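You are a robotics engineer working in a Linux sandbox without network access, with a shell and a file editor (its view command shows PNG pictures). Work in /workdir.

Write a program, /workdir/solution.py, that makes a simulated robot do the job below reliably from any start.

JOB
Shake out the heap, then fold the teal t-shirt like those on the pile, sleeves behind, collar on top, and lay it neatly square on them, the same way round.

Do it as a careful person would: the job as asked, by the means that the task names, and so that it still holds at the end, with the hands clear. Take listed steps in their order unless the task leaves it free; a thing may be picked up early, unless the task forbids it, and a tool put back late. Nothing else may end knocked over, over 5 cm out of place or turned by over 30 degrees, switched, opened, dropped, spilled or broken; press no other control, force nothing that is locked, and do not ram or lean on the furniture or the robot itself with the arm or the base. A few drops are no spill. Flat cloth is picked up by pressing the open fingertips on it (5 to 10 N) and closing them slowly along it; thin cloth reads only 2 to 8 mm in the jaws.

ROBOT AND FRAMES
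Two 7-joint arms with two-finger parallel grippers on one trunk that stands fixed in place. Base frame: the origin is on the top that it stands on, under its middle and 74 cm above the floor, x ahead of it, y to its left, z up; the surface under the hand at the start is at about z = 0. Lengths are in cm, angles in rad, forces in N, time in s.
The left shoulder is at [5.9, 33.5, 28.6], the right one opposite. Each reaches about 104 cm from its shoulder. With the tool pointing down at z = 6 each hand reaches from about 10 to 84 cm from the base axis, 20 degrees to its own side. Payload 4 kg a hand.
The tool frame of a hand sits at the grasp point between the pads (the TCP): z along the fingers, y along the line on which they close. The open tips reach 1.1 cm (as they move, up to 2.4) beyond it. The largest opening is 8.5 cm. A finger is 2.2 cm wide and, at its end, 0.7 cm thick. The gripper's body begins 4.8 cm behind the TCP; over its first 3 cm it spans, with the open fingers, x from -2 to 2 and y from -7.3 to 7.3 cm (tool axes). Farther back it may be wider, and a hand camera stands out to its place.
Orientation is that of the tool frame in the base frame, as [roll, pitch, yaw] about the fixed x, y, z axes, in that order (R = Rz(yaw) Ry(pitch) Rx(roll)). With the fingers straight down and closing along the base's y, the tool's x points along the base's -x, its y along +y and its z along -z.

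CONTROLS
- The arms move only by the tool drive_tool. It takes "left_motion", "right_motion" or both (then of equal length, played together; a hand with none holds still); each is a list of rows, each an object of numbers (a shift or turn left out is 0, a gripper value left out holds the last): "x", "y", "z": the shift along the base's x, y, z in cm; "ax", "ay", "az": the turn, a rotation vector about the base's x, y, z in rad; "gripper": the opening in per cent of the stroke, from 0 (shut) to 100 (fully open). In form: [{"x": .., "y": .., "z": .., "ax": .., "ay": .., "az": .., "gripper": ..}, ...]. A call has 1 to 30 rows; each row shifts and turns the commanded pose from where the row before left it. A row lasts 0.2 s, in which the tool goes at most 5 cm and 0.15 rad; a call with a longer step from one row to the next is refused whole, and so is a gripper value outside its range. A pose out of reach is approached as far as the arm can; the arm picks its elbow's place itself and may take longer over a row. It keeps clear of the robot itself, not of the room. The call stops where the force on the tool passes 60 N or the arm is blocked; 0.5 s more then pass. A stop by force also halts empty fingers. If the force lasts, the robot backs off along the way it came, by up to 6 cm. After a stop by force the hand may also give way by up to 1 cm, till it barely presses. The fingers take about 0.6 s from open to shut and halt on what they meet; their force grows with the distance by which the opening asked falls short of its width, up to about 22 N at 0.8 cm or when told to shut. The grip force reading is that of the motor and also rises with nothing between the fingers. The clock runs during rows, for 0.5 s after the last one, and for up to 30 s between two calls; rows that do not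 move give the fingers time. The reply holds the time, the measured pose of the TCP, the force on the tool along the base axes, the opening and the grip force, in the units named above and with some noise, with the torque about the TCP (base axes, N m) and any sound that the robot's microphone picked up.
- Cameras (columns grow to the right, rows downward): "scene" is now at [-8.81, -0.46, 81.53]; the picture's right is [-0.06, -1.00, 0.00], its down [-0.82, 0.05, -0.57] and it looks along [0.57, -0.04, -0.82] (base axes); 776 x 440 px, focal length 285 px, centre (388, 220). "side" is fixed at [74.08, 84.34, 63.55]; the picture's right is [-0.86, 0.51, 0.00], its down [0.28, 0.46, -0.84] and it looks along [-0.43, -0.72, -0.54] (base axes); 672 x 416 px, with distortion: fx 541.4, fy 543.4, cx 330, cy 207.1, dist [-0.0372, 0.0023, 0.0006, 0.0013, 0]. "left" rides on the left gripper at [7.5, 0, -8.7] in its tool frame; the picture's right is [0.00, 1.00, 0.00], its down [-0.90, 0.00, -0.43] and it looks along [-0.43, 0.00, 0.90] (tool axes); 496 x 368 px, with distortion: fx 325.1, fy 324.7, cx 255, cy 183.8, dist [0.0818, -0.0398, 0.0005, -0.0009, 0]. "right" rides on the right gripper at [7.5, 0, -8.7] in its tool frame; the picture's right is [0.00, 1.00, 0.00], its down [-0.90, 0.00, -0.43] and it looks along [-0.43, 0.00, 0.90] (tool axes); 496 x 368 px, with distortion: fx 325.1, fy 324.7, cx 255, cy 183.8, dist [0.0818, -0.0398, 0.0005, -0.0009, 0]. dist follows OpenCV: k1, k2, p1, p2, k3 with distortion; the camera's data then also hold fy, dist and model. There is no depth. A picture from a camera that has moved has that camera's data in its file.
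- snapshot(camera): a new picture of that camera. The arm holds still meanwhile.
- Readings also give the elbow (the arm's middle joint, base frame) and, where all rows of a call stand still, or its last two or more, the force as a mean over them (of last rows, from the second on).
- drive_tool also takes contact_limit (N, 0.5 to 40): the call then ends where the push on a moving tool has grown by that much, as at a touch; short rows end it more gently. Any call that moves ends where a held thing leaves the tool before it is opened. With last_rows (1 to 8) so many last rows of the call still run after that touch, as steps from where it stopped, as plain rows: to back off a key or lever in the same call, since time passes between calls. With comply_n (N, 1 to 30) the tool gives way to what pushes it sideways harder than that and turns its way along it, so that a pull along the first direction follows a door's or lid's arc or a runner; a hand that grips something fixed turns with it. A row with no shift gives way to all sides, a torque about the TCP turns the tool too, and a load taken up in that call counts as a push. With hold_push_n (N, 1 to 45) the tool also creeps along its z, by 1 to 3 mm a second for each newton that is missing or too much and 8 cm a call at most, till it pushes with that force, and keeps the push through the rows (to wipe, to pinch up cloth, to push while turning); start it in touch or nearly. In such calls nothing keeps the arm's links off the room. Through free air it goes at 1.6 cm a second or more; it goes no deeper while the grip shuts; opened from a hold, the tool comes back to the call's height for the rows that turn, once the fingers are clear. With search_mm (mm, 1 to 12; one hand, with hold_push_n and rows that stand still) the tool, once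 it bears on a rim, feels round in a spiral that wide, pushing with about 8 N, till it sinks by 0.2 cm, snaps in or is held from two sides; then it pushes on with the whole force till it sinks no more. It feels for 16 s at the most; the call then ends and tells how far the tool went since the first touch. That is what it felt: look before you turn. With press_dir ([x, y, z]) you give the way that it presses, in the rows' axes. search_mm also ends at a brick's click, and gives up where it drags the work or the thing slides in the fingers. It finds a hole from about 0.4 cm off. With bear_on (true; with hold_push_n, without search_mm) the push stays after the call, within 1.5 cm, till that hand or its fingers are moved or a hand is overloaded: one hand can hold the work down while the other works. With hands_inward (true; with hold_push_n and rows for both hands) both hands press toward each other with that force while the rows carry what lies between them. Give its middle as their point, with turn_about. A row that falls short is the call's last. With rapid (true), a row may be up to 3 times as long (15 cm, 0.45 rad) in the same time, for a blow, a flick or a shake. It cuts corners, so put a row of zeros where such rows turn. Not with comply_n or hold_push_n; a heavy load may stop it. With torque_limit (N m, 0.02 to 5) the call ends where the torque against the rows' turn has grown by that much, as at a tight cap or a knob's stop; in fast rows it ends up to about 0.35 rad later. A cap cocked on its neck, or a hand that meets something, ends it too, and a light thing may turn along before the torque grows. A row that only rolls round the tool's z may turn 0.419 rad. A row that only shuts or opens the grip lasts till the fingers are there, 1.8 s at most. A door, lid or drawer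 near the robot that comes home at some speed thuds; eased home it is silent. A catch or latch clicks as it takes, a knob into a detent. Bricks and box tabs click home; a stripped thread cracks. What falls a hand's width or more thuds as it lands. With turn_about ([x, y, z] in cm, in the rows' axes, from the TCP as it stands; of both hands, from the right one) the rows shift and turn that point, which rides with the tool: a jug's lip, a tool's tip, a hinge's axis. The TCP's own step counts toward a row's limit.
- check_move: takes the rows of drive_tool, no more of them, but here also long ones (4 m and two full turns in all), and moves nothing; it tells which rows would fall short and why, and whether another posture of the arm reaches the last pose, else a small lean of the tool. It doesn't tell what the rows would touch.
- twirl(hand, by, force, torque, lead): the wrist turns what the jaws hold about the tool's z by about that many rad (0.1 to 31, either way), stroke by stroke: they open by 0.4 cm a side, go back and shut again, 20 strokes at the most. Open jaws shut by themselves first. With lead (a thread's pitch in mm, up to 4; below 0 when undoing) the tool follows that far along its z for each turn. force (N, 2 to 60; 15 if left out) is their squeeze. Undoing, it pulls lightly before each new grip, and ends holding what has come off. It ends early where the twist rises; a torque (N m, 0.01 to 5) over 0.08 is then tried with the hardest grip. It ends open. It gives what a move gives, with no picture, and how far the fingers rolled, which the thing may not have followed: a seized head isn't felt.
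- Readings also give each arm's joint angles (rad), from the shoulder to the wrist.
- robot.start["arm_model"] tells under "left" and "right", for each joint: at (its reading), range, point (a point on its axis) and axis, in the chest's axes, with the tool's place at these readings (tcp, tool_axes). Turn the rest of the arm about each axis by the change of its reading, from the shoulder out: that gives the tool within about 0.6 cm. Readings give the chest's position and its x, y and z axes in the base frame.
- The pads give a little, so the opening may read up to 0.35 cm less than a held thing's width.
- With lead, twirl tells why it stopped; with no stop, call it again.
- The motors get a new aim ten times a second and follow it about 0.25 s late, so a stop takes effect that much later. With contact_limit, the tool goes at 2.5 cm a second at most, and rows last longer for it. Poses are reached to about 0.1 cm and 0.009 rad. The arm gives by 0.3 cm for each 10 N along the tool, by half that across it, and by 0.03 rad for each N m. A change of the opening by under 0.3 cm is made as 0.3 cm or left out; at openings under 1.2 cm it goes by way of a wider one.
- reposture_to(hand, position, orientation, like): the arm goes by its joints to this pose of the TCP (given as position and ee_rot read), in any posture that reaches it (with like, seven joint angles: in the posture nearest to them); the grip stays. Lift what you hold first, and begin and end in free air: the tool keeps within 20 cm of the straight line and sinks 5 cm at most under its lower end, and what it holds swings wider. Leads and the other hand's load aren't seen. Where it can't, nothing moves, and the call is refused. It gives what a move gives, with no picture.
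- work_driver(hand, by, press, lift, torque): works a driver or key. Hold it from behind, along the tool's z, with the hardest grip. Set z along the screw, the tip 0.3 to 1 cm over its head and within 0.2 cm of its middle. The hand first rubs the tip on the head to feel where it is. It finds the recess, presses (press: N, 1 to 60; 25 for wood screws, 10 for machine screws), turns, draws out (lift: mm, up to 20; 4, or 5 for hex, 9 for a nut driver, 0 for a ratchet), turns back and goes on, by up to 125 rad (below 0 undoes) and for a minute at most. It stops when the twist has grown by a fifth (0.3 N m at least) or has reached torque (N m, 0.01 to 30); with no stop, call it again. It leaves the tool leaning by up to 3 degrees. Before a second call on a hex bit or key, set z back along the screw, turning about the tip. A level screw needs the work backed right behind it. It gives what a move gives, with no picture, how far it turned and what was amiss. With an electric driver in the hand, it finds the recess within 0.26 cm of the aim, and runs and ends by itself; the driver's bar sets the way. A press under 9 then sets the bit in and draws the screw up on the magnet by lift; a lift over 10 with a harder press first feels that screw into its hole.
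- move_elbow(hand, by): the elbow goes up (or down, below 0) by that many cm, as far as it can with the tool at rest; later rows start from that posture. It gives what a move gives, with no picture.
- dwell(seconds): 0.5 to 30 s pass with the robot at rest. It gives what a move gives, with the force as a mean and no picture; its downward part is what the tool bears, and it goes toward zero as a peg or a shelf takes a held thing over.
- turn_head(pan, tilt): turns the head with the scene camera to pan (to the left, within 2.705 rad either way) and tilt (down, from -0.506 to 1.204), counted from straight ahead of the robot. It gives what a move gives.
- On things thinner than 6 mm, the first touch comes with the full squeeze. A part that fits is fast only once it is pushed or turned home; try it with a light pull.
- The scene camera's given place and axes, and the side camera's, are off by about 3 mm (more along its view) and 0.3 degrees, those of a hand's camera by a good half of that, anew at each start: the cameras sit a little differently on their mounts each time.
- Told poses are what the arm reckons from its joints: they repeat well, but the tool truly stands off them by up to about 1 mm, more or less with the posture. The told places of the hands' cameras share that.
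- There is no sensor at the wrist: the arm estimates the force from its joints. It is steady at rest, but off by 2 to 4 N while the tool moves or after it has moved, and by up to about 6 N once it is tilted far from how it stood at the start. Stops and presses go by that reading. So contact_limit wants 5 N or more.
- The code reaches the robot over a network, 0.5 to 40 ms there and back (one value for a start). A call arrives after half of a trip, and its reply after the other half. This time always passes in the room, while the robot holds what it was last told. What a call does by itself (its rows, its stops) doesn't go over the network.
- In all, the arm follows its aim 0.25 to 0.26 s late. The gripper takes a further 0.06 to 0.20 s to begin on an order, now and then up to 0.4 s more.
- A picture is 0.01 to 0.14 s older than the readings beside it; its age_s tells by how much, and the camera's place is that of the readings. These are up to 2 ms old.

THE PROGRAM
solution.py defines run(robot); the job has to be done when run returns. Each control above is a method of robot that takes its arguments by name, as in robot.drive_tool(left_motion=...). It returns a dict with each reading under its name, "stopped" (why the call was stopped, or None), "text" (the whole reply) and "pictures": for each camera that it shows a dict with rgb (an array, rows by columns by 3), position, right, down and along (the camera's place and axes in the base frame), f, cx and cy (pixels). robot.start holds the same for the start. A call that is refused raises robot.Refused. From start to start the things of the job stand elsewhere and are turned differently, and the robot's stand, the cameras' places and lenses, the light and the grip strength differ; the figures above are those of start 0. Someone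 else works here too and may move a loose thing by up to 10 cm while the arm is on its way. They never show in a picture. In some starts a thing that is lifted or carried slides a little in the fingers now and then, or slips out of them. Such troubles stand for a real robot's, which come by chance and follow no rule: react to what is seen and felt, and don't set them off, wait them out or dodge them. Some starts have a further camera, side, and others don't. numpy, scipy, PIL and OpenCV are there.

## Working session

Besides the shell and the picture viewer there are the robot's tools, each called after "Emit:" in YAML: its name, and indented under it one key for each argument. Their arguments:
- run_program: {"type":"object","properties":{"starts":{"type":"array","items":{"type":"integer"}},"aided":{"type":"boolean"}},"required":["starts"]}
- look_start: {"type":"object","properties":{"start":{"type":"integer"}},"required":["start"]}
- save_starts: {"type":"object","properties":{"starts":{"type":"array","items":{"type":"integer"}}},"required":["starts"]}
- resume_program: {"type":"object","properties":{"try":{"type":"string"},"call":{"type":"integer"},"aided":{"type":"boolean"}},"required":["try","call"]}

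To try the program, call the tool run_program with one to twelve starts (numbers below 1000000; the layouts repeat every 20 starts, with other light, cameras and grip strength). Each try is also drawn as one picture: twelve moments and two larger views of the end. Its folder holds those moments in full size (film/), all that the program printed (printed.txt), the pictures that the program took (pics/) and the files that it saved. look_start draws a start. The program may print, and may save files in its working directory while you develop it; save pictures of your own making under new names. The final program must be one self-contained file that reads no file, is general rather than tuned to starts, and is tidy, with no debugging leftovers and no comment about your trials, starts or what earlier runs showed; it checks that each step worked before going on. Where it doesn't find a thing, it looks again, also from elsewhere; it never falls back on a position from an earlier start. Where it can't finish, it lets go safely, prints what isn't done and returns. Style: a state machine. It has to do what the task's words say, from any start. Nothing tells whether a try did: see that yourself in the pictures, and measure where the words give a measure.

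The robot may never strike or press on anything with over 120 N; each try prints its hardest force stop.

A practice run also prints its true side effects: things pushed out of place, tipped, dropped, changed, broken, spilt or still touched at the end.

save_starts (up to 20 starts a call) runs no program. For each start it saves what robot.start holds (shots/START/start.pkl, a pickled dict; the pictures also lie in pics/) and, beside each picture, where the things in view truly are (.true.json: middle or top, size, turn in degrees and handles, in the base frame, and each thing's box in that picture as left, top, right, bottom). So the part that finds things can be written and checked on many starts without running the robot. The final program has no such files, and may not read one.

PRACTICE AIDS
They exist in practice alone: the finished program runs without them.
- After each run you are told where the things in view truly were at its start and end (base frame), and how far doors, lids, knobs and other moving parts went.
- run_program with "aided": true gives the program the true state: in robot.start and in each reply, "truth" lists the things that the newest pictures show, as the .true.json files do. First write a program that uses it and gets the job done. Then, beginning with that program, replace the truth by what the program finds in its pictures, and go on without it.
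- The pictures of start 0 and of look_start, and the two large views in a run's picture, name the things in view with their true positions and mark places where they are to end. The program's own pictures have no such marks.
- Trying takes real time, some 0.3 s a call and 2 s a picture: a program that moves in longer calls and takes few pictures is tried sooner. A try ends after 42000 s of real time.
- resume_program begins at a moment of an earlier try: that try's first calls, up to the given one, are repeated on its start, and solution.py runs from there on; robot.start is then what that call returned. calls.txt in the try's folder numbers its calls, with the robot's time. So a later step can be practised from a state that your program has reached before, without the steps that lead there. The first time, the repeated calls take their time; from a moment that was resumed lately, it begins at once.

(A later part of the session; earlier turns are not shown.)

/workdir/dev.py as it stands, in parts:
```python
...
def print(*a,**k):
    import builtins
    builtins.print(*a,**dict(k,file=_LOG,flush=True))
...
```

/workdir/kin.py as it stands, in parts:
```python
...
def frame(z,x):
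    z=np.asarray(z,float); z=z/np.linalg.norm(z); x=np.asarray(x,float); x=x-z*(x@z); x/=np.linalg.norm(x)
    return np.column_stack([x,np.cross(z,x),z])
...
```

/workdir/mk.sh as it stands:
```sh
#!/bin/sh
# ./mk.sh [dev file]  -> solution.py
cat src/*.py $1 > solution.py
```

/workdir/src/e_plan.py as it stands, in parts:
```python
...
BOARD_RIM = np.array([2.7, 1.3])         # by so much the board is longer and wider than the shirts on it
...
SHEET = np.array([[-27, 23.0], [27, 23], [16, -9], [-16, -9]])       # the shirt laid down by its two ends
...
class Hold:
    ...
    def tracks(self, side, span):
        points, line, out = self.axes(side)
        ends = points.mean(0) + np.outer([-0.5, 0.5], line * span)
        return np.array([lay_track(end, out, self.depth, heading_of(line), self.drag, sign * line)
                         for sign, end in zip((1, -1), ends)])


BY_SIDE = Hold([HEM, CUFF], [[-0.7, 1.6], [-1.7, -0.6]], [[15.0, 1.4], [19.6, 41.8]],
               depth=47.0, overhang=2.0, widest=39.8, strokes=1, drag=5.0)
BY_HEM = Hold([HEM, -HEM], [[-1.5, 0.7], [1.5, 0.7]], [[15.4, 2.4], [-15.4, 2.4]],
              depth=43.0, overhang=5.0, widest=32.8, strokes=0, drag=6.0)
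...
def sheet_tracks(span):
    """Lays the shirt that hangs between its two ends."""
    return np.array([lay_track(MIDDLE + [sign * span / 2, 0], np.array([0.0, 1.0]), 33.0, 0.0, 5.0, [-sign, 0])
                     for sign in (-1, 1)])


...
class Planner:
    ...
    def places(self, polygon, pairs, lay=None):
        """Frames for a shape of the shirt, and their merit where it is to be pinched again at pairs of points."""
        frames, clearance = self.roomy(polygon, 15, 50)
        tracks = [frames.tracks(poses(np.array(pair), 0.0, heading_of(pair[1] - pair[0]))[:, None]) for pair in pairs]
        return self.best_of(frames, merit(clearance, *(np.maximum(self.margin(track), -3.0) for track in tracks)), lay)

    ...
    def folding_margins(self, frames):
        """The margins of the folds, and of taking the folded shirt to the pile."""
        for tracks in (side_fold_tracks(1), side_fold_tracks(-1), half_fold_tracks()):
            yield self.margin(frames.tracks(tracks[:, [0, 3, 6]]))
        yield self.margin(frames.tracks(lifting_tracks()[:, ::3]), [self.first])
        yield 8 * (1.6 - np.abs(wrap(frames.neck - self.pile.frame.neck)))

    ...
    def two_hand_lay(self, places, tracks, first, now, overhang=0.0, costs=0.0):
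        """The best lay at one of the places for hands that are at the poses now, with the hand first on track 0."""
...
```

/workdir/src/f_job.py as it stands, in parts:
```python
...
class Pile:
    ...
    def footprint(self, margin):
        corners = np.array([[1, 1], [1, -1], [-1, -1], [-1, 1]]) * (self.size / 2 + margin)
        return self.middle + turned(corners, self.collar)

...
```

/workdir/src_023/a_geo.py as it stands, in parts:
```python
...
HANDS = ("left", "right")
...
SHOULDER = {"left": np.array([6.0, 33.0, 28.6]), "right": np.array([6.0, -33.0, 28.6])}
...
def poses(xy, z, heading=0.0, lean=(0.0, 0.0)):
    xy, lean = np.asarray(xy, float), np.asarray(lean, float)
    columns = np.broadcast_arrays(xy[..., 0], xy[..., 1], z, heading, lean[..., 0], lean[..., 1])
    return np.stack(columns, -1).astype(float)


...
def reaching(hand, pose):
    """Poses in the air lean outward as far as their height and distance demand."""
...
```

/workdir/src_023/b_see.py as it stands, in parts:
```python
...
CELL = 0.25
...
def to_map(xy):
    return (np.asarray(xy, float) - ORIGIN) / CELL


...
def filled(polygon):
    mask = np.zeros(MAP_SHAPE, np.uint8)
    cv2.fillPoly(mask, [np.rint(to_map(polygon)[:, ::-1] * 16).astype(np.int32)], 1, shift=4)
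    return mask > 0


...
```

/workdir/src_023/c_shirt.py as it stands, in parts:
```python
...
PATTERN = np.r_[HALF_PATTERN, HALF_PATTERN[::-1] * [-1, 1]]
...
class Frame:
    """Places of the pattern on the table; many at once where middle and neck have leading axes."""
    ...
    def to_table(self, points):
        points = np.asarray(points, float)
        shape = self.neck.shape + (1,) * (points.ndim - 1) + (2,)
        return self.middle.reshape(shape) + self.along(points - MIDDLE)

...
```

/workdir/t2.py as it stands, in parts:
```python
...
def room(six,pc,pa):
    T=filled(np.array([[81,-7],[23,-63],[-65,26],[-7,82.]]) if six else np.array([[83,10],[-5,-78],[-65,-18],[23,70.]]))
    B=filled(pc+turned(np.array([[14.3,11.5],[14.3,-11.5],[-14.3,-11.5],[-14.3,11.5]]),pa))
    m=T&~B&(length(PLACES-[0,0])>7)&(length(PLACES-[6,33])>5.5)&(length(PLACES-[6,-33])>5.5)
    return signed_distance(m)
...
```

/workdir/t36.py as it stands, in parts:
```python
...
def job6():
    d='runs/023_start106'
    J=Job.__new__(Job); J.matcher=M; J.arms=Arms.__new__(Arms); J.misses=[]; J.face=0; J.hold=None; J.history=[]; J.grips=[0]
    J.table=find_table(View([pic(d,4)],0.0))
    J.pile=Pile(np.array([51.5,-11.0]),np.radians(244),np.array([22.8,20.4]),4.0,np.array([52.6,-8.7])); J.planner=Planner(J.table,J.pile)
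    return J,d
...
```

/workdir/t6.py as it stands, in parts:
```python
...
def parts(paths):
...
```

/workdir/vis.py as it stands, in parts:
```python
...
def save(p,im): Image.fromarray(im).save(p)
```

```bash
cd /workdir && cat t38.py t39.py t40.py | head -150; sed -n 1,60p mock.py
```

```text
from t3 import *
import vis,pickle
cases=pickle.load(open('cases.pkl','rb')); ims=[]
def crop(colour,mask,frame,s=7):
    V,U=np.meshgrid(np.arange(51,33,-1/s),np.arange(-22,22,1/s),indexing='ij'); P=to_map(frame.to_table(np.stack([U,V],-1))).astype(np.float32)
    im=cv2.remap(colour,P[...,1],P[...,0],cv2.INTER_LINEAR); m=cv2.remap(mask.astype(np.uint8),P[...,1],P[...,0],cv2.INTER_NEAREST)
    im=np.clip(im*1.3,0,255).astype(np.uint8); cv2.drawContours(im,cv2.findContours(m,cv2.RETR_EXTERNAL,cv2.CHAIN_APPROX_NONE)[0],-1,(255,255,0),1); im[::3,22*s]=255
    return im
if __name__=='__main__':
  for k,c in cases.items():
    m,seen,col,T=c['fold_first_side']; S=Shape(m,Frame(*c['frame']),TORSO)
    im=crop(col,m,S.frame); cv2.putText(im,k,(2,122),0,0.45,(255,255,255),1); ims.append(im)
  vis.save('v/a.png',vis.sheet(ims,6))
from t38 import *
np.set_printoptions(precision=1,suppress=True,linewidth=190,floatmode='fixed')
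def raw(mask,frame):
    S=Shape.__new__(Shape); S.mask,S.frame=mask,frame; S.points=frame.to_pattern(PLACES[mask]); return S
ims=[]
for k,c in cases.items():
    if k[:3] in('015',): continue
    F=Shape(c['fold_first_side'][0],Frame(*c['frame']),TORSO).frame
    A,B,C=(raw(c[t][0],F) for t in('fold_first_side','fold_second_side','fold_half'))
    hs=[4,14,24,32,39]; half=10.9
    F2=Shape(c['fold_second_side'][0],F,BODY,half).frame; d=F.to_pattern(F2.to_table([[0,2.],[0,35]]))[:,0]
    print(k.ljust(7),'slv',A.sleeve(1),'1st',B.reach(0,1,hs),'flat',B.reach(0,-1,[4,20]),'F2',d,'| strip',C.reach(0,1,hs[2:]),C.reach(0,-1,hs[2:]))
    im=crop(c['fold_half'][2],c['fold_half'][0],F); cv2.putText(im,k,(2,122),0,0.45,(255,255,255),1); ims.append(im)
vis.save('v/a.png',vis.sheet(ims,6))
from t38 import *
np.set_printoptions(precision=1,suppress=True,linewidth=190,floatmode='fixed')
M=Matcher(); ims=[]
for k,c in cases.items():
    out=[]
    for t in('inspect','fold_first_side'):
        m,seen,col,T=c[t]; S=Shape(m,M.fit(m,seen,True)[0].frame,TORSO)
        hem=np.median(S.ends([-13,-7,0,7,13])[0]); us=np.array([-11,-9,-7,7,9,11.]); top=S.ends(us)[1]
        cut=~sample(seen,S.frame.to_table(np.c_[us,top+0.7]))
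        out.append(' '.join(f'{x:4.1f}{"*" if q else " "}' for x,q in zip(top-hem,cut))+f' d{(top[3:]-top[2::-1]).mean():5.1f}')
        if t=='inspect': im=crop(col,m,S.frame); cv2.putText(im,k,(2,122),0,0.45,(255,255,255),1); ims.append(im)
    print(k.ljust(7),' | '.join(out))
vis.save('v/a.png',vis.sheet(ims,6))
import pickle,sys,os,json,runpy,numpy as np,cv2
sys.path.insert(0,'/workdir')
from kin import *
import vis
from scipy.spatial import Delaunay
HALF=np.array([[17,0],[17,26.5],[20.6,25.2],[27.5,33],[16.3,41.8],[6.5,45.5],[2.5,44]]); PAT=np.r_[HALF,HALF[::-1]*[-1,1]]
FLAT=eval(os.environ.get('FLAT','None'))
class Cloth:
    def __init__(s,c,seed,FLAT=None):
        rim=np.concatenate([np.linspace(a,b,int(np.linalg.norm(b-a)/2)+1,endpoint=False) for a,b in zip(PAT,np.roll(PAT,-1,0))])
        ins=lambda p:cv2.pointPolygonTest(PAT.astype(np.float32),(float(p[0]),float(p[1])),True)
        g=[(u+(j%2),v) for j,v in enumerate(np.arange(0,46,1.75)) for u in np.arange(-28,28,2.)]
        s.uv=np.r_[rim,[p for p in g if ins(p)>1.0]]; t=Delaunay(s.uv).simplices; s.t=np.array([k for k in t if ins(s.uv[k].mean(0))>0.05])
        e=np.unique(np.sort(np.r_[s.t[:,:2],s.t[:,1:],s.t[:,::2]],1),axis=0); D=np.linalg.norm(s.uv[:,None]-s.uv,axis=2)
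        b=np.argwhere(np.triu((D>3.2)&(D<3.7))); s.e=np.r_[e,b]; s.k=np.r_[np.ones(len(e)),np.full(len(b),0.004)]; s.l=D[s.e[:,0],s.e[:,1]]; s.D=D
        r=np.random.RandomState(seed); s.x=np.c_[s.uv-[0,23],np.full(len(s.uv),.3)]
        for i in range(0 if FLAT else 4):
            a=r.rand()*6.28; n=np.array([np.cos(a),np.sin(a),0]); s.x-=np.r_[s.x.mean(0)[:2],0]; d=s.x@n-r.rand()*4; m=d>0; s.x[m]-=2*d[m,None]*n; s.x[m,2]+=.01
        s.x[:,:2]+=c[:2]-s.x[:,:2].mean(0)
        if FLAT: a=np.radians(FLAT[2]-90); s.x[:,:2]=(s.uv-[0,23])@np.array([[np.cos(a),np.sin(a)],[-np.sin(a),np.cos(a)]])+FLAT[:2]
        s.v=np.zeros_like(s.x); s.held={}; s.order=r.rand(len(s.x))*0; s.time=0
        import scipy.sparse as sp
        n=len(s.e); s.G=sp.csr_matrix((np.r_[np.ones(n),-np.ones(n)],(np.r_[np.arange(n),np.arange(n)],np.r_[s.e[:,0],s.e[:,1]]))); s.GT=s.G.T.tocsr()
    def step(s,tips0,tips1,floor):
        if not s.held and np.abs(s.v).max()<1: return
        N=100; dt=.2/N
        for i in range(N):
            s.v[:,2]-=981*dt; s.v*=0.992; p=s.x+s.v*dt
            for it in range(3):
                for h,(idx,off) in s.held.items(): p[idx]=tips0[h][0]+(tips1[h][0]-tips0[h][0])*(i+1)/N+off@tips1[h][1].T
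                d=s.G@p; L=np.sqrt((d*d).sum(1))+1e-9; p-=s.GT@(d*(s.k*(L-s.l)/L*0.25)[:,None])
            fl=floor(p); pen=fl-p[:,2]; m=(pen>0)&(s.x[:,2]>fl-1); dxy=(p-s.x)[m,:2]; n=np.linalg.norm(dxy,axis=1)+1e-9
            p[m,:2]-=dxy*np.minimum(1,0.9*pen[m]/n)[:,None]; p[m,2]=fl[m]
            s.v=(p-s.x)/dt; s.x=p
        s.time+=.2; s.order[s.x[:,2]>floor(s.x)+.7]=s.time
class R:
    class Refused(Exception): pass
    def __init__(s,i,seed):
        s.start=pickle.load(open(f'/workdir/shots/{i}/start.pkl','rb')); T=json.load(open(f'/workdir/shots/{i}/pics/000_scene.true.json'))['things']
        s.s=dict(s.start,text=''); s.arm={h:Arm(s.start['arm_model'][h],np.array(s.start['chest position'])) for h in('left','right')}
        s.c=Cloth(np.array(T[0]['centre']),seed); s.pc=np.array(T[1]['centre'][:2]); s.pa=np.radians(T[1]['yaw']+90); s.cams=s.start['pictures']; s.n=0
        s.table=np.array([[81,-7],[23,-63],[-65,26],[-7,82.]]) if i==6 else np.array([[83,10],[-5,-78],[-65,-18],[23,70.]])
        s.turn_head(0,1); s.ax=np.array([[np.cos(s.pa),np.sin(s.pa)],[-np.sin(s.pa),np.cos(s.pa)]])
    def floor(s,p):
        q=np.abs((p[:,:2]-s.pc)@s.ax.T); return np.where((q[:,0]<12.2)&(q[:,1]<10.7),5.2,0.3)
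    def pose(s,h): return np.array(s.s[h+'_position']),Rot.from_euler('xyz',s.s[h+'_ee_rot']).as_matrix()
    def tips(s): return {h:(s.pose(h)[0]+2.4*s.pose(h)[1][:,2],s.pose(h)[1]) for h in('left','right')}
    def drive_tool(s,left_motion=None,right_motion=None,rapid=False,contact_limit=None,hold_push_n=None,**k):
        M={h:m for h,m in(('left',left_motion),('right',right_motion)) if m}; n=len(next(iter(M.values()))); assert n<=30 and all(len(m)==n for m in M.values()); s.s['stopped']=None
        json.dumps(M)
        for i in range(n):
            t0=s.tips()
            for h,rows in M.items():
                r=rows[i]; p,Rm=s.pose(h); q=np.array(s.s[h+'_joint angles'])
                d=np.array([r.get(a,0) for a in 'xyz']); w=np.array([r.get('a'+a,0) for a in 'xyz'])
                assert np.linalg.norm(d)<=(15 if rapid else 5) and np.linalg.norm(w)<=(.45 if rapid else .15)
                p=p+d; Rm=rotv(w)@Rm
                if hold_push_n: p[2]=(s.floor(p[None])[0]+0.1)-2.4*Rm[2,2]
                q0=q.copy(); q0[2]=0; q,e=s.arm[h].ik(p,Rm,q,q0=q0)
                if e>0.02: print('IK short',s.n,h,p.round(1),round(e,2),q.round(2))
```

```bash
cd /workdir && python3 t39.py 2>&1 | cut -c1-170; cat t36.py | head -30
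```

```text
019s20  slv [23.1 35.7] 1st [10.5 10.8 10.7 10.6 10.9] flat [-15.9 -16.3] F2 [-0.2 -0.2] | strip [10.0 10.1 10.4] [-10.4  -9.8  -9.8]
019s21  slv [20.4 36.3] 1st [10.7 10.7 10.6 10.2 10.1] flat [-16.2 -16.1] F2 [ 0.0 -0.7] | strip [10.4 10.2 10.3] [-11.5 -11.7 -11.3]
019s27  slv [20.3 35.3] 1st [11.0 11.2 11.4 11.1 10.5] flat [-16.1 -16.8] F2 [0.4 0.2] | strip [10.9 10.4  9.8] [-10.4 -10.4 -10.3]
019s29  slv [25.1 34.3] 1st [ 9.8 11.4 11.0 11.0 11.1] flat [-14.8 -16.6] F2 [-0.3  0.3] | strip [9.7 9.5 9.6] [-10.4 -10.0  -9.5]
019s30  slv [19.7 36.9] 1st [10.7 11.1 10.6  9.9  9.7] flat [-15.5 -15.7] F2 [ 0.4 -0.9] | strip [10.3  9.7  9.6] [-11.2 -11.0 -11.0]
019s31  slv [21.9 36.4] 1st [10.1 10.2  9.9  9.9  8.8] flat [-15.9 -16.6] F2 [-0.5 -1.2] | strip [10.1 10.1  9.1] [-11.0 -10.3 -10.0]
019s32  slv [20.2 33.8] 1st [11.1 10.6 10.9 10.5 10.1] flat [-15.0 -15.7] F2 [ 0.2 -0.5] | strip [10.3 10.3 10.1] [-11.2 -11.2 -11.1]
019s33  slv [19.7 36.5] 1st [10.1 10.3 10.2 10.2  9.5] flat [-15.4 -16.3] F2 [-0.5 -0.8] | strip [ 9.9 10.1  9.3] [-11.2 -11.1 -10.9]
019s39  slv [23.4 35.7] 1st [10.3 10.4 10.0  9.6  9.8] flat [-16.1 -16.1] F2 [-0.3 -1.2] | strip [9.1 8.9 9.0] [-11.0 -11.1 -11.1]
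022s42  slv [23.5 35.9] 1st [10.9 10.5 10.1  9.7  9.7] flat [-16.0 -16.5] F2 [ 0.0 -1.2] | strip [10.1 10.1  9.9] [-10.8 -10.6 -10.3]
022s43  slv [23.0 36.4] 1st [10.3 10.5 10.5 10.2  9.8] flat [-16.4 -16.6] F2 [-0.3 -0.7] | strip [10.3 10.4 10.1] [-11.9 -11.8 -11.5]
022s44  slv [19.3 30.8] 1st [11.1 11.4 11.0 10.8 10.5] flat [-16.2 -16.7] F2 [ 0.5 -0.1] | strip [10.7 11.0 10.7] [-10.6 -10.4 -10.4]
022s45  slv [20.9 37.4] 1st [11.8 11.4 11.1 10.6 10.2] flat [-15.5 -16.1] F2 [ 1.0 -0.4] | strip [9.7 9.5 9.2] [-10.2 -10.0 -10.2]
022s48  slv [21.0 38.1] 1st [10.9 10.7 10.3 10.0 10.0] flat [-16.4 -16.8] F2 [ 0.1 -1.0] | strip [10.0 10.0 10.0] [-11.3 -11.2 -11.4]
022s54  slv [20.6 37.7] 1st [11.0 10.9 10.5 10.2 10.1] flat [-16.8 -17.1] F2 [ 0.4 -0.8] | strip [10.0  9.7  9.6] [-11.0 -11.3 -11.4]
022s55  slv [19.5 35.7] 1st [11.2 11.7 11.6 10.4  9.9] flat [-16.9 -17.3] F2 [ 1.0 -0.3] | strip [11.4 10.4  9.9] [-10.6 -10.6 -10.8]
022s56  slv [18.5 36.3] 1st [10.1 10.7 10.8 10.4 10.2] flat [-16.2 -16.4] F2 [-0.4 -0.4] | strip [9.9 9.4 9.1] [-11.2 -10.9 -11.0]
022s57  slv [20.0 37.1] 1st [10.7 11.3 10.9 10.5 10.1] flat [-16.0 -16.5] F2 [ 0.5 -0.5] | strip [11.1 10.6 10.3] [-9.7 -9.3 -9.3]
022s58  slv [25.3 35.4] 1st [10.3 10.3 10.2 10.2 10.2] flat [-15.5 -16.2] F2 [-0.6 -0.7] | strip [9.4 9.3 9.2] [-11.0 -10.8 -10.6]
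022s59  slv [18.4 34.3] 1st [11.7 11.7 11.7 12.0 11.5] flat [-16.1 -16.5] F2 [0.9 0.9] | strip [11.4 11.8 11.4] [-9.0 -8.7 -8.6]
023s100 slv [22.0 34.1] 1st [10.6 11.7 11.9 12.0 11.6] flat [-15.9 -16.5] F2 [0.2 1.1] | strip [11.8 12.0 11.8] [-9.4 -9.3 -9.3]
023s101 slv [24.8 34.9] 1st [11.4 11.1 11.0 11.0 10.8] flat [-17.2 -17.6] F2 [0.3 0.1] | strip [10.6 10.8 11.5] [ -9.9 -10.1 -10.3]
023s102 slv [23.5 35.9] 1st [11.2 11.4 11.0 10.9 11.0] flat [-16.4 -16.6] F2 [ 0.5 -0.0] | strip [11.0 11.5 11.8] [-10.0 -10.2 -10.3]
023s103 slv [25.0 35.2] 1st [10.6 10.6 10.8 10.9 11.1] flat [-16.2 -16.3] F2 [-0.4  0.1] | strip [ 9.9  9.9 10.1] [-11.4 -11.8 -12.1]
023s104 slv [26.4 33.0] 1st [11.0 10.8 10.9 10.8 10.9] flat [-16.3 -16.6] F2 [ 0.1 -0.0] | strip [10.0  9.9 10.0] [-10.8 -11.3 -11.9]
023s105 slv [23.1 36.1] 1st [11.1 11.2 10.9 11.2 11.1] flat [-15.9 -16.8] F2 [0.4 0.1] | strip [10.9 11.2 11.1] [-10.4 -10.5 -10.7]
023s107 slv [21.8 35.6] 1st [11.0 11.0 11.2 11.2 11.4] flat [-16.5 -16.9] F2 [0.1 0.5] | strip [10.9 11.0 11.2] [-10.4 -10.7 -11.1]
023s108 slv [22.6 35.8] 1st [11.7 11.8 11.5 11.3 11.3] flat [-16.2 -16.9] F2 [1.1 0.4] | strip [11.3 11.3 11.3] [-10.4 -11.0 -11.9]
023s109 slv [21.3 33.6] 1st [10.9 11.3 11.0 11.1 12.1] flat [-17.1 -17.3] F2 [0.1 0.4] | strip [10.4 11.1 12.1] [-10.4 -10.7 -10.9]
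023s110 slv [18.9 35.8] 1st [10.3 11.5 12.6 12.3 11.4] flat [-16.2 -17.0] F2 [-0.1  1.6] | strip [12.6 12.6 12.1] [-8.5 -8.1 -7.7]
023s111 slv [22.0 36.1] 1st [11.8 11.9 11.9 11.5 11.2] flat [-16.6 -16.6] F2 [1.2 0.7] | strip [11.4 11.2 10.9] [ -9.4  -9.8 -10.4]
from t6 import *
import vis,glob,pickle
np.set_printoptions(precision=1,suppress=True,linewidth=170)
M=Matcher()
def pic(d,n,cam='scene'):
    c=vis.load(f'{d}/pics/{n:03d}_{cam}.png'); c['position']=np.array(c['position'])
    sp=np.concatenate([MAST[:6]]+[arm_spheres(h,PARKED[h]) for h in HANDS])
    c['free']=unblocked(c,sp,False); return c
def job6():
    d='runs/023_start106'
    J=Job.__new__(Job); J.matcher=M; J.arms=Arms.__new__(Arms); J.misses=[]; J.face=0; J.hold=None; J.history=[]; J.grips=[0]
    J.table=find_table(View([pic(d,4)],0.0))
    J.pile=Pile(np.array([51.5,-11.0]),np.radians(244),np.array([22.8,20.4]),4.0,np.array([52.6,-8.7])); J.planner=Planner(J.table,J.pile)
    return J,d
def widen(now,w):
    line=unit(now['left'][:2]-now['right'][:2]); by=w-length(now['left'][:2]-now['right'][:2])
    return {h:shifted(now[h],s*by/2*line) for h,s in zip(HANDS,(1,-1))}
def report(tag,now,lay,places):
    m,paths,b=lay
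    way=carried(*(np.array([pair[h] for h in HANDS]) for pair in (now,at(paths,0))),[0,0.5])
    whole={h:np.r_[way[i],paths[h]] for i,h in enumerate(HANDS)}
    print(tag,'merit',round(m,1),places[0].middle[b],round(np.degrees(places[0].neck[b])),'place',places[1][b].round(1))
    for h in HANDS: print('   ',h,paths[h][0,:4],paths[h][4,:4])
    print('   ',parts(whole))
if __name__=='__main__':
    J,d=job6(); P=J.planner
    print('best flat',P.best_flat.middle,np.degrees(P.best_flat.neck),P.flats[1][0],np.array(list(P.folding_margins(P.best_flat))))
    for n,kind in [(46,'st'),(79,'st'),(108,'st'),(164,'st'),(184,'sp'),(231,'sp'),(297,'sp'),(345,'sp'),(371,'st'),(417,'sp')]:
        J.see_shirt([pic(d,n)],0.6)
        if kind=='st':
```

```bash
cd /workdir && cat > t44.py <<'E'
from t36 import *
J,d=job6(); P=J.planner
def draw(P,items,name='v/a.png'):
    im=np.zeros(P.room.shape+(3,),np.uint8); im[J.table]=(90,90,90); im[P.room>0]=(150,150,150); im[filled(J.pile.footprint(BOARD_RIM))]=(60,110,110)
    for F,poly,c in items:
        q=to_map(F.to_table(poly)); cv2.polylines(im,[q[:,::-1].astype(np.int32)],True,c,2)
    for h in HANDS:
        q=to_map(SHOULDER[h][:2]); cv2.circle(im,(int(q[1]),int(q[0])),int(17/CELL),(255,255,255),1); cv2.circle(im,(int(q[1]),int(q[0])),int(5/CELL),(255,255,255),-1)
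    q=to_map(np.zeros(2)); cv2.circle(im,(int(q[1]),int(q[0])),int(6/CELL),(0,0,0),-1)
    vis.save(name,im)
if __name__=='__main__':
    R=np.radians
    draw(P,[(Frame([37.5,11],R(45)),PATTERN,(255,0,0)),(Frame([31,11],R(220)),PATTERN,(0,255,0)),(Frame([31,17],R(50)),PATTERN,(255,255,0)),(Frame([19,19],R(160)),SHEET,(0,120,255))])
    print(P.room.shape,CELL,np.degrees(J.pile.frame.neck))
E
python3 t44.py && time python3 t41.py
```

```text
(440, 600) 0.25 424.0
sheets 15568
   [39. -1.] 290 score -2.3 {'lay': 0.51, 'room': -2.32, 'out': 0.14}
   [19. 19.] 160 score -2.6 {'lay': 0.16, 'room': -2.62, 'out': 0.17}
   [ 35. -29.] 350 score -3.2 {'lay': 0.78, 'room': -3.17, 'out': 0.27}
   [ 39. -15.] 60 score -3.7 {'lay': 0.29, 'room': -3.72, 'out': 0.29}
   [ 15. -33.] 210 score -4.3 {'lay': 0.26, 'room': -4.27, 'out': 0.1}
   [31. 33.] 20 score -4.6 {'lay': 0.6, 'room': -4.62, 'out': 0.19}
spreads 20796
 side 1
   [31. 11.] 220 score -1.8 {'lay': 2.2, 'lift': 6.61, 'room': -1.77, 'out': 0.15}
   [51. -9.] 60 score -4.6 {'lay': 3.58, 'lift': 4.87, 'room': -4.62, 'out': 0.35}
   [ 51. -13.] 310 score -4.8 {'lay': 5.65, 'lift': 5.27, 'room': -4.77, 'out': 0.41}
   [51. -9.] 340 score -5.7 {'lay': 5.29, 'lift': 1.99, 'room': -5.67, 'out': 0.39}
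 side -1
   [31. 17.] 50 score -1.6 {'lay': 0.28, 'lift': 1.18, 'room': -1.62, 'out': 0.12}
   [ 51. -13.] 310 score -4.8 {'lay': 1.92, 'lift': 5.27, 'room': -4.77, 'out': 0.41}
   [ 47. -11.] 220 score -5.9 {'lay': 0.87, 'lift': 3.09, 'room': -5.92, 'out': 0.28}
   [49. -7.] 20 score -6.7 {'lay': 1.79, 'lift': 4.96, 'room': -6.72, 'out': 0.31}
flats 35710
   [37. 11.] 45 score -11.1 {'lay': -0.42, 'room': -4.82, 'out': 0.28, 'f1': 1.32, 'f2': -0.2, 'f3': 1.94, 'f4': 1.22, 't': 10.15}
   [53. -9.] 345 score -48.3 {'lay': 1.42, 'room': -8.27, 'out': 0.48, 'f1': 0.22, 'f2': 0.08, 'f3': 4.26, 'f4': -4.0, 't': 1.77}
   [47.  3.] 10 score -50.6 {'lay': 0.47, 'room': -9.36, 'out': 0.4, 'f1': -0.12, 'f2': 5.72, 'f3': 0.22, 'f4': -4.0, 't': 5.26}
   [47. -5.] 85 score -57.3 {'lay': 0.08, 'room': -7.26, 'out': 0.27, 'f1': -0.88, 'f2': -0.13, 'f3': 0.12, 'f4': -4.0, 't': 9.87}
   [ 49. -13.] 320 score -101.9 {'lay': 1.62, 'room': -7.07, 'out': 0.41, 'f1': -2.32, 'f2': -0.41, 'f3': -1.03, 'f4': -4.0, 't': -1.72}

   [37. 11.] 45 score -6.7 {'lay': -0.42, 'room': -4.82, 'out': 0.28, 'f1': 1.32, 'f2': -0.2, 'f3': 1.94, 'f4': 1.22, 't': 10.15}
   [53. -9.] 345 score -20.3 {'lay': 1.42, 'room': -8.27, 'out': 0.48, 'f1': 0.22, 'f2': 0.08, 'f3': 4.26, 'f4': -4.0, 't': 1.77}
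   [47.  3.] 10 score -21.7 {'lay': 0.47, 'room': -9.36, 'out': 0.4, 'f1': -0.12, 'f2': 5.72, 'f3': 0.22, 'f4': -4.0, 't': 5.26}
real	3m34.651s
user	2m29.999s
sys	1m4.756s
```

View /workdir/v/a.png

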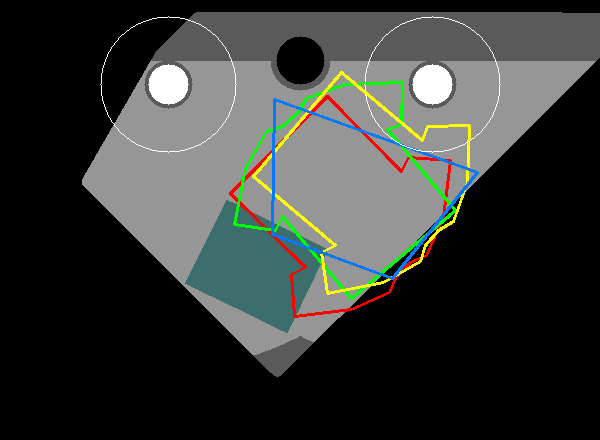

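```bash
cd /workdir && time python3 t43.py 6 2 7 0 10 2>&1 | cut -c1-330; nproc
```

```text
6 old 7s flat [35 11] 45 | sheet -5.1 [17 13]150 | Sl+1 -4.5 [27  7]320D | Sl-1 -8.5 [27  7]320U | Sr+1 -6.5 [33 15] 50U | Sr-1 -2.5 [33 15] 50D | Hl-1 -5.3 [35 11] 45D
6 new 7s flat [33 13] 50 | sheet -5.5 [35  3]300 | Sl+1 -5.8 [27  7]320D | Sl-1 -3.2 [31 11]220U | Sr+1 -5.6 [27 21] 60D | Sr-1 -2.7 [33 15] 50D | Hl+1 -10.2 [29 13]130D | Hl-1 -6.4 [33 13] 50D
2 old 8s flat [37 -1] 135 | sheet  0.2 [33 13]135 | Sl+1  0.6 [39  1]210D | Sl-1  1.0 [37  3]210D | Sr+1 -3.5 [41  5]130U | Sr-1  0.5 [41  5]130D | Hl+1 -1.7 [41  3]135D
2 new 8s flat [37 -1] 135 | sheet  0.2 [33 13]135 | Sl+1  0.6 [39  1]210D | Sl-1  1.0 [37  3]210D | Sr+1 -3.5 [41  5]130U | Sr-1  0.5 [41  5]130D | Hl+1 -1.7 [41  3]135D
7 old 6s flat [37 -3] 135 | sheet -0.2 [33 13]135 | Sl+1  0.5 [39  1]210D | Sl-1  0.7 [39  1]210D | Sr+1 -4.0 [41  5]130U | Sr-1 -0.0 [41  5]130D | Hl+1 -2.0 [39 -1]135D
7 new 8s flat [37 -3] 135 | sheet -0.2 [33 13]135 | Sl+1  0.5 [39  1]210D | Sl-1  0.7 [39  1]210D | Sr+1 -1.7 [41 -1] 50D | Sr-1 -0.0 [41  5]130D | Hl+1 -2.0 [39 -1]135D
0 old 6s flat [39  1] 135 | sheet  0.2 [33 13]135 | Sl+1  0.6 [39  1]210D | Sl-1  1.1 [37  3]210D | Sr+1 -3.2 [39  5]130U | Sr-1  0.8 [39  5]130D | Hl+1 -1.2 [41  3]130D
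0 new 9s flat [39  1] 135 | sheet  0.2 [33 13]135 | Sl+1  0.6 [39  1]210D | Sl-1  1.1 [37  3]210D | Sr+1 -3.2 [39  5]130U | Sr-1  0.8 [39  5]130D | Hl+1 -1.2 [41  3]130D
10 old 7s flat [37 -1] 135 | sheet  0.1 [33 13]135 | Sl+1  0.6 [39  1]210D | Sl-1  0.8 [37  3]210D | Sr+1 -3.9 [41  5]130U | Sr-1  0.1 [41  5]130D | Hl+1 -1.6 [41  1]135D
10 new 9s flat [37 -1] 135 | sheet  0.1 [33 13]135 | Sl+1  0.6 [39  1]210D | Sl-1  0.8 [37  3]210D | Sr+1 -3.8 [35 -1]150D | Sr-1  0.1 [41  5]130D | Hl+1 -1.6 [41  1]135D
2
real	1m51.186s
user	1m47.588s
sys	0m3.707s
```

```bash
cd /workdir && cat > t45.py <<'E'
from t36 import *
J,d=job6(); P=J.planner
def now(span,z,hl,hr): return {'left':reaching('left',poses((44,span/2),z,hl)),'right':reaching('right',poses((44,-span/2),z,hr))}
H=np.pi/2
def best(f): return max(((f(now_),now_) for now_ in f.nows),key=lambda r:r[0][0])
def show(tag,places,tracks,first,span,z,over=0):
    rs=[(P.two_hand_lay(places,tracks,first,n,over),n) for n in(now(span,z,a,b) for a in(H,-H) for b in(H,-H))]
    lay,n=max(rs,key=lambda r:r[0][0]); m,paths,b=lay
    print(tag,round(m,1),places[0].middle[b],round(np.degrees(places[0].neck[b])),'place',places[1][b].round(1),parts(paths))
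def one(F): return Frame(np.array([F[:2]],float),np.radians([F[2]])),np.array([0.])
if __name__=='__main__':
  print(P.best_flat.middle,np.degrees(P.best_flat.neck),np.array(list(P.folding_margins(P.best_flat))))
  for first in HANDS:
    show('sheet '+first,P.sheets,sheet_tracks(52),first,52,44)
    for side in(1,-1): show(f'S {first} {side}',P.spreads[side],BY_SIDE.tracks(side,39.8),first,39.8,54,2)
    for side in(1,-1): show(f'H {first} {side}',P.flats,BY_HEM.tracks(side,32.8),first,32.8,50,5)
  for F in[(27,7,320),(31,11,220)]: show(str(F),one(F),BY_SIDE.tracks(1,39.8),'left',39.8,54,2)
  show('r',one((27,21,60)),BY_SIDE.tracks(1,39.8),'right',39.8,54,2)
  for F in[(17,13,150),(19,19,160),(39,-1,290),(35,3,300)]:
    for f in HANDS: show(str(F)+f,one(F),sheet_tracks(52),f,52,44)
E
python3 t45.py 2>&1 | cut -c1-330
```

```text
[33. 13.] 50.0 [ 3.6 -2.8 -0.4 -1.6 10.8]
sheet left -5.5 [35.  3.] 300 place -4.6 {'rnear': [45.2, 44.8, 21.3, 4.4, 0.1, 0.6, 3.7], 'rmast': [-1.7, -2.1, 1.7, 1.1, 5.1, 6.5, 8.7], 'arms': [1.5, 0.8, 12.1, 24.7, 27.8, 27.3, 26.1]}
S left 1 -3.2 [31. 11.] 220 place -3.1 {}
S left -1 -7.1 [25. 17.] 220 place -4.2 {'lout': [-3.3, 1.3, 8.7, 25.6, 30.0, 30.5, 30.1], 'rmast': [-2.3, -4.3, 3.4, 9.9, 14.2, 15.6, 17.3], 'arms': [-1.5, 0.7, 9.0, 23.5, 23.5, 21.5, 19.5]}
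H left 1 -10.2 [29. 13.] 130 place -9.5 {'lout': [-0.5, 4.2, 15.8, 33.4, 37.9, 38.5, 38.1], 'arms': [-3.8, -4.8, 14.3, 16.5, 16.5, 14.6, 12.6]}
H left -1 -6.4 [33. 13.] 50 place -6.2 {'lnear': [36.3, 35.7, 7.9, -1.1, 1.4, 3.2, 6.0], 'lmast': [25.5, 25.9, 25.4, 5.4, -0.0, -0.7, 1.2]}
sheet right -5.7 [33.  1.] 300 place -4.1 {'rroll': [7.4, 7.4, 4.6, 1.7, 0.7, 0.5, 0.5], 'lroll': [-0.3, -0.3, 9.9, 13.6, 14.3, 14.8, 15.1], 'lmast': [11.7, 11.7, -0.4, 1.0, 5.3, 6.6, 8.6], 'arms': [6.7, 7.2, 12.8, 3.7, 0.4, -0.7, -0.7]}
S right 1 -5.6 [27. 21.] 60 place -4.4 {'rmast': [-1.4, -3.5, 6.3, 14.3, 18.4, 19.9, 21.5], 'lout': [-0.7, 3.9, 10.4, 26.2, 30.5, 30.9, 30.4], 'arms': [-0.6, 1.2, 6.9, 23.5, 23.5, 21.5, 19.5]}
S right -1 -2.7 [33. 15.] 50 place -2.2 {'rmast': [25.6, 25.6, 23.8, 2.7, 0.9, 2.2, 5.0], 'lnear': [44.4, 44.0, 30.3, 5.3, 1.5, 0.6, 2.3]}
H right 1 -6.4 [33. 13.] 50 place -6.2 {'lnear': [36.3, 35.7, 7.9, -1.1, 1.4, 3.2, 6.0], 'lmast': [25.5, 25.9, 25.4, 5.4, -0.0, -0.7, 1.2]}
H right -1 -10.2 [29. 13.] 130 place -9.5 {'lout': [-0.5, 4.2, 15.8, 33.4, 37.9, 38.5, 38.1], 'arms': [-3.8, -4.8, 14.3, 16.5, 16.5, 14.6, 12.6]}
(27, 7, 320) -3.3 [27.  7.] 320 place 0.0 {'lnear': [38.4, 36.3, 8.1, -2.3, 0.6, 2.3, 5.1], 'lout': [10.9, 13.2, -1.4, 3.5, 7.4, 8.8, 9.4], 'lmast': [25.4, 25.5, 25.5, 3.9, -1.4, -1.2, -0.1]}
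(31, 11, 220) -0.4 [31. 11.] 220 place 0.0 {}
r -4.2 [27. 21.] 60 place 0.0 {'rmast': [-1.4, -3.5, 6.3, 14.3, 18.4, 19.9, 21.5], 'lout': [-0.7, 3.9, 10.4, 26.2, 30.5, 30.9, 30.4], 'arms': [-0.6, 1.2, 6.9, 23.5, 23.5, 21.5, 19.5]}
(17, 13, 150)left -18.9 [17. 13.] 150 place 0.0 {'lmast': [17.5, 17.4, 13.3, 4.7, -0.7, -0.7, 0.5], 'rroll': [2.1, 2.1, -1.5, -4.6, -5.7, -5.9, -6.0], 'arms': [-5.5, -6.3, -6.6, -5.7, -1.8, -1.4, -2.1]}
(17, 13, 150)right -2.2 [17. 13.] 150 place 0.0 {'rnear': [28.7, 25.5, 5.2, -1.8, -0.2, 1.5, 4.6], 'rmast': [25.4, 25.4, 21.9, 4.7, -0.7, -0.7, 0.5], 'lnear': [44.8, 44.4, 22.7, 5.0, 0.3, -0.6, 1.5]}
(19, 19, 160)left -19.7 [19. 19.] 160 place 0.0 {'lmast': [20.9, 20.9, 17.8, 5.7, 0.4, -0.4, 1.3], 'rroll': [2.9, 2.9, -0.2, -3.0, -3.9, -4.1, -4.1], 'arms': [-3.9, -4.4, -7.2, -10.5, -7.4, -6.6, -7.0]}
(19, 19, 160)right -1.9 [19. 19.] 160 place 0.0 {'rmast': [25.4, 25.4, 23.8, 5.7, 0.4, -0.4, 1.3], 'lnear': [43.5, 45.1, 21.7, 4.7, 0.4, -0.5, 1.4]}
(39, -1, 290)left -2.3 [39. -1.] 290 place 0.0 {'rnear': [44.6, 44.2, 22.6, 5.3, 0.8, 1.1, 4.1], 'arms': [-0.7, -2.0, 11.3, 21.9, 24.9, 24.3, 23.0]}
(39, -1, 290)right -17.1 [39. -1.] 290 place 0.0 {'lout': [-8.6, -8.6, 7.2, 21.8, 26.7, 27.6, 27.5], 'arms': [19.0, 19.2, 13.9, 5.7, 2.1, 0.9, 0.9]}
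(35, 3, 300)left -3.7 [35.  3.] 300 place 0.0 {'rnear': [45.2, 44.8, 21.3, 4.4, 0.1, 0.6, 3.7], 'rmast': [-1.7, -2.1, 1.7, 1.1, 5.1, 6.5, 8.7], 'arms': [1.5, 0.8, 12.1, 24.7, 27.8, 27.3, 26.1]}
(35, 3, 300)right -4.4 [35.  3.] 300 place 0.0 {'rroll': [7.2, 7.2, 4.4, 1.7, 0.7, 0.5, 0.6], 'lout': [-0.9, -0.9, 8.9, 21.9, 26.5, 27.1, 26.7], 'lroll': [-0.6, -0.6, 10.8, 14.4, 15.1, 15.5, 15.8], 'arms': [7.1, 7.7, 12.6, 4.0, 0.4, -0.5, -0.9]}
```

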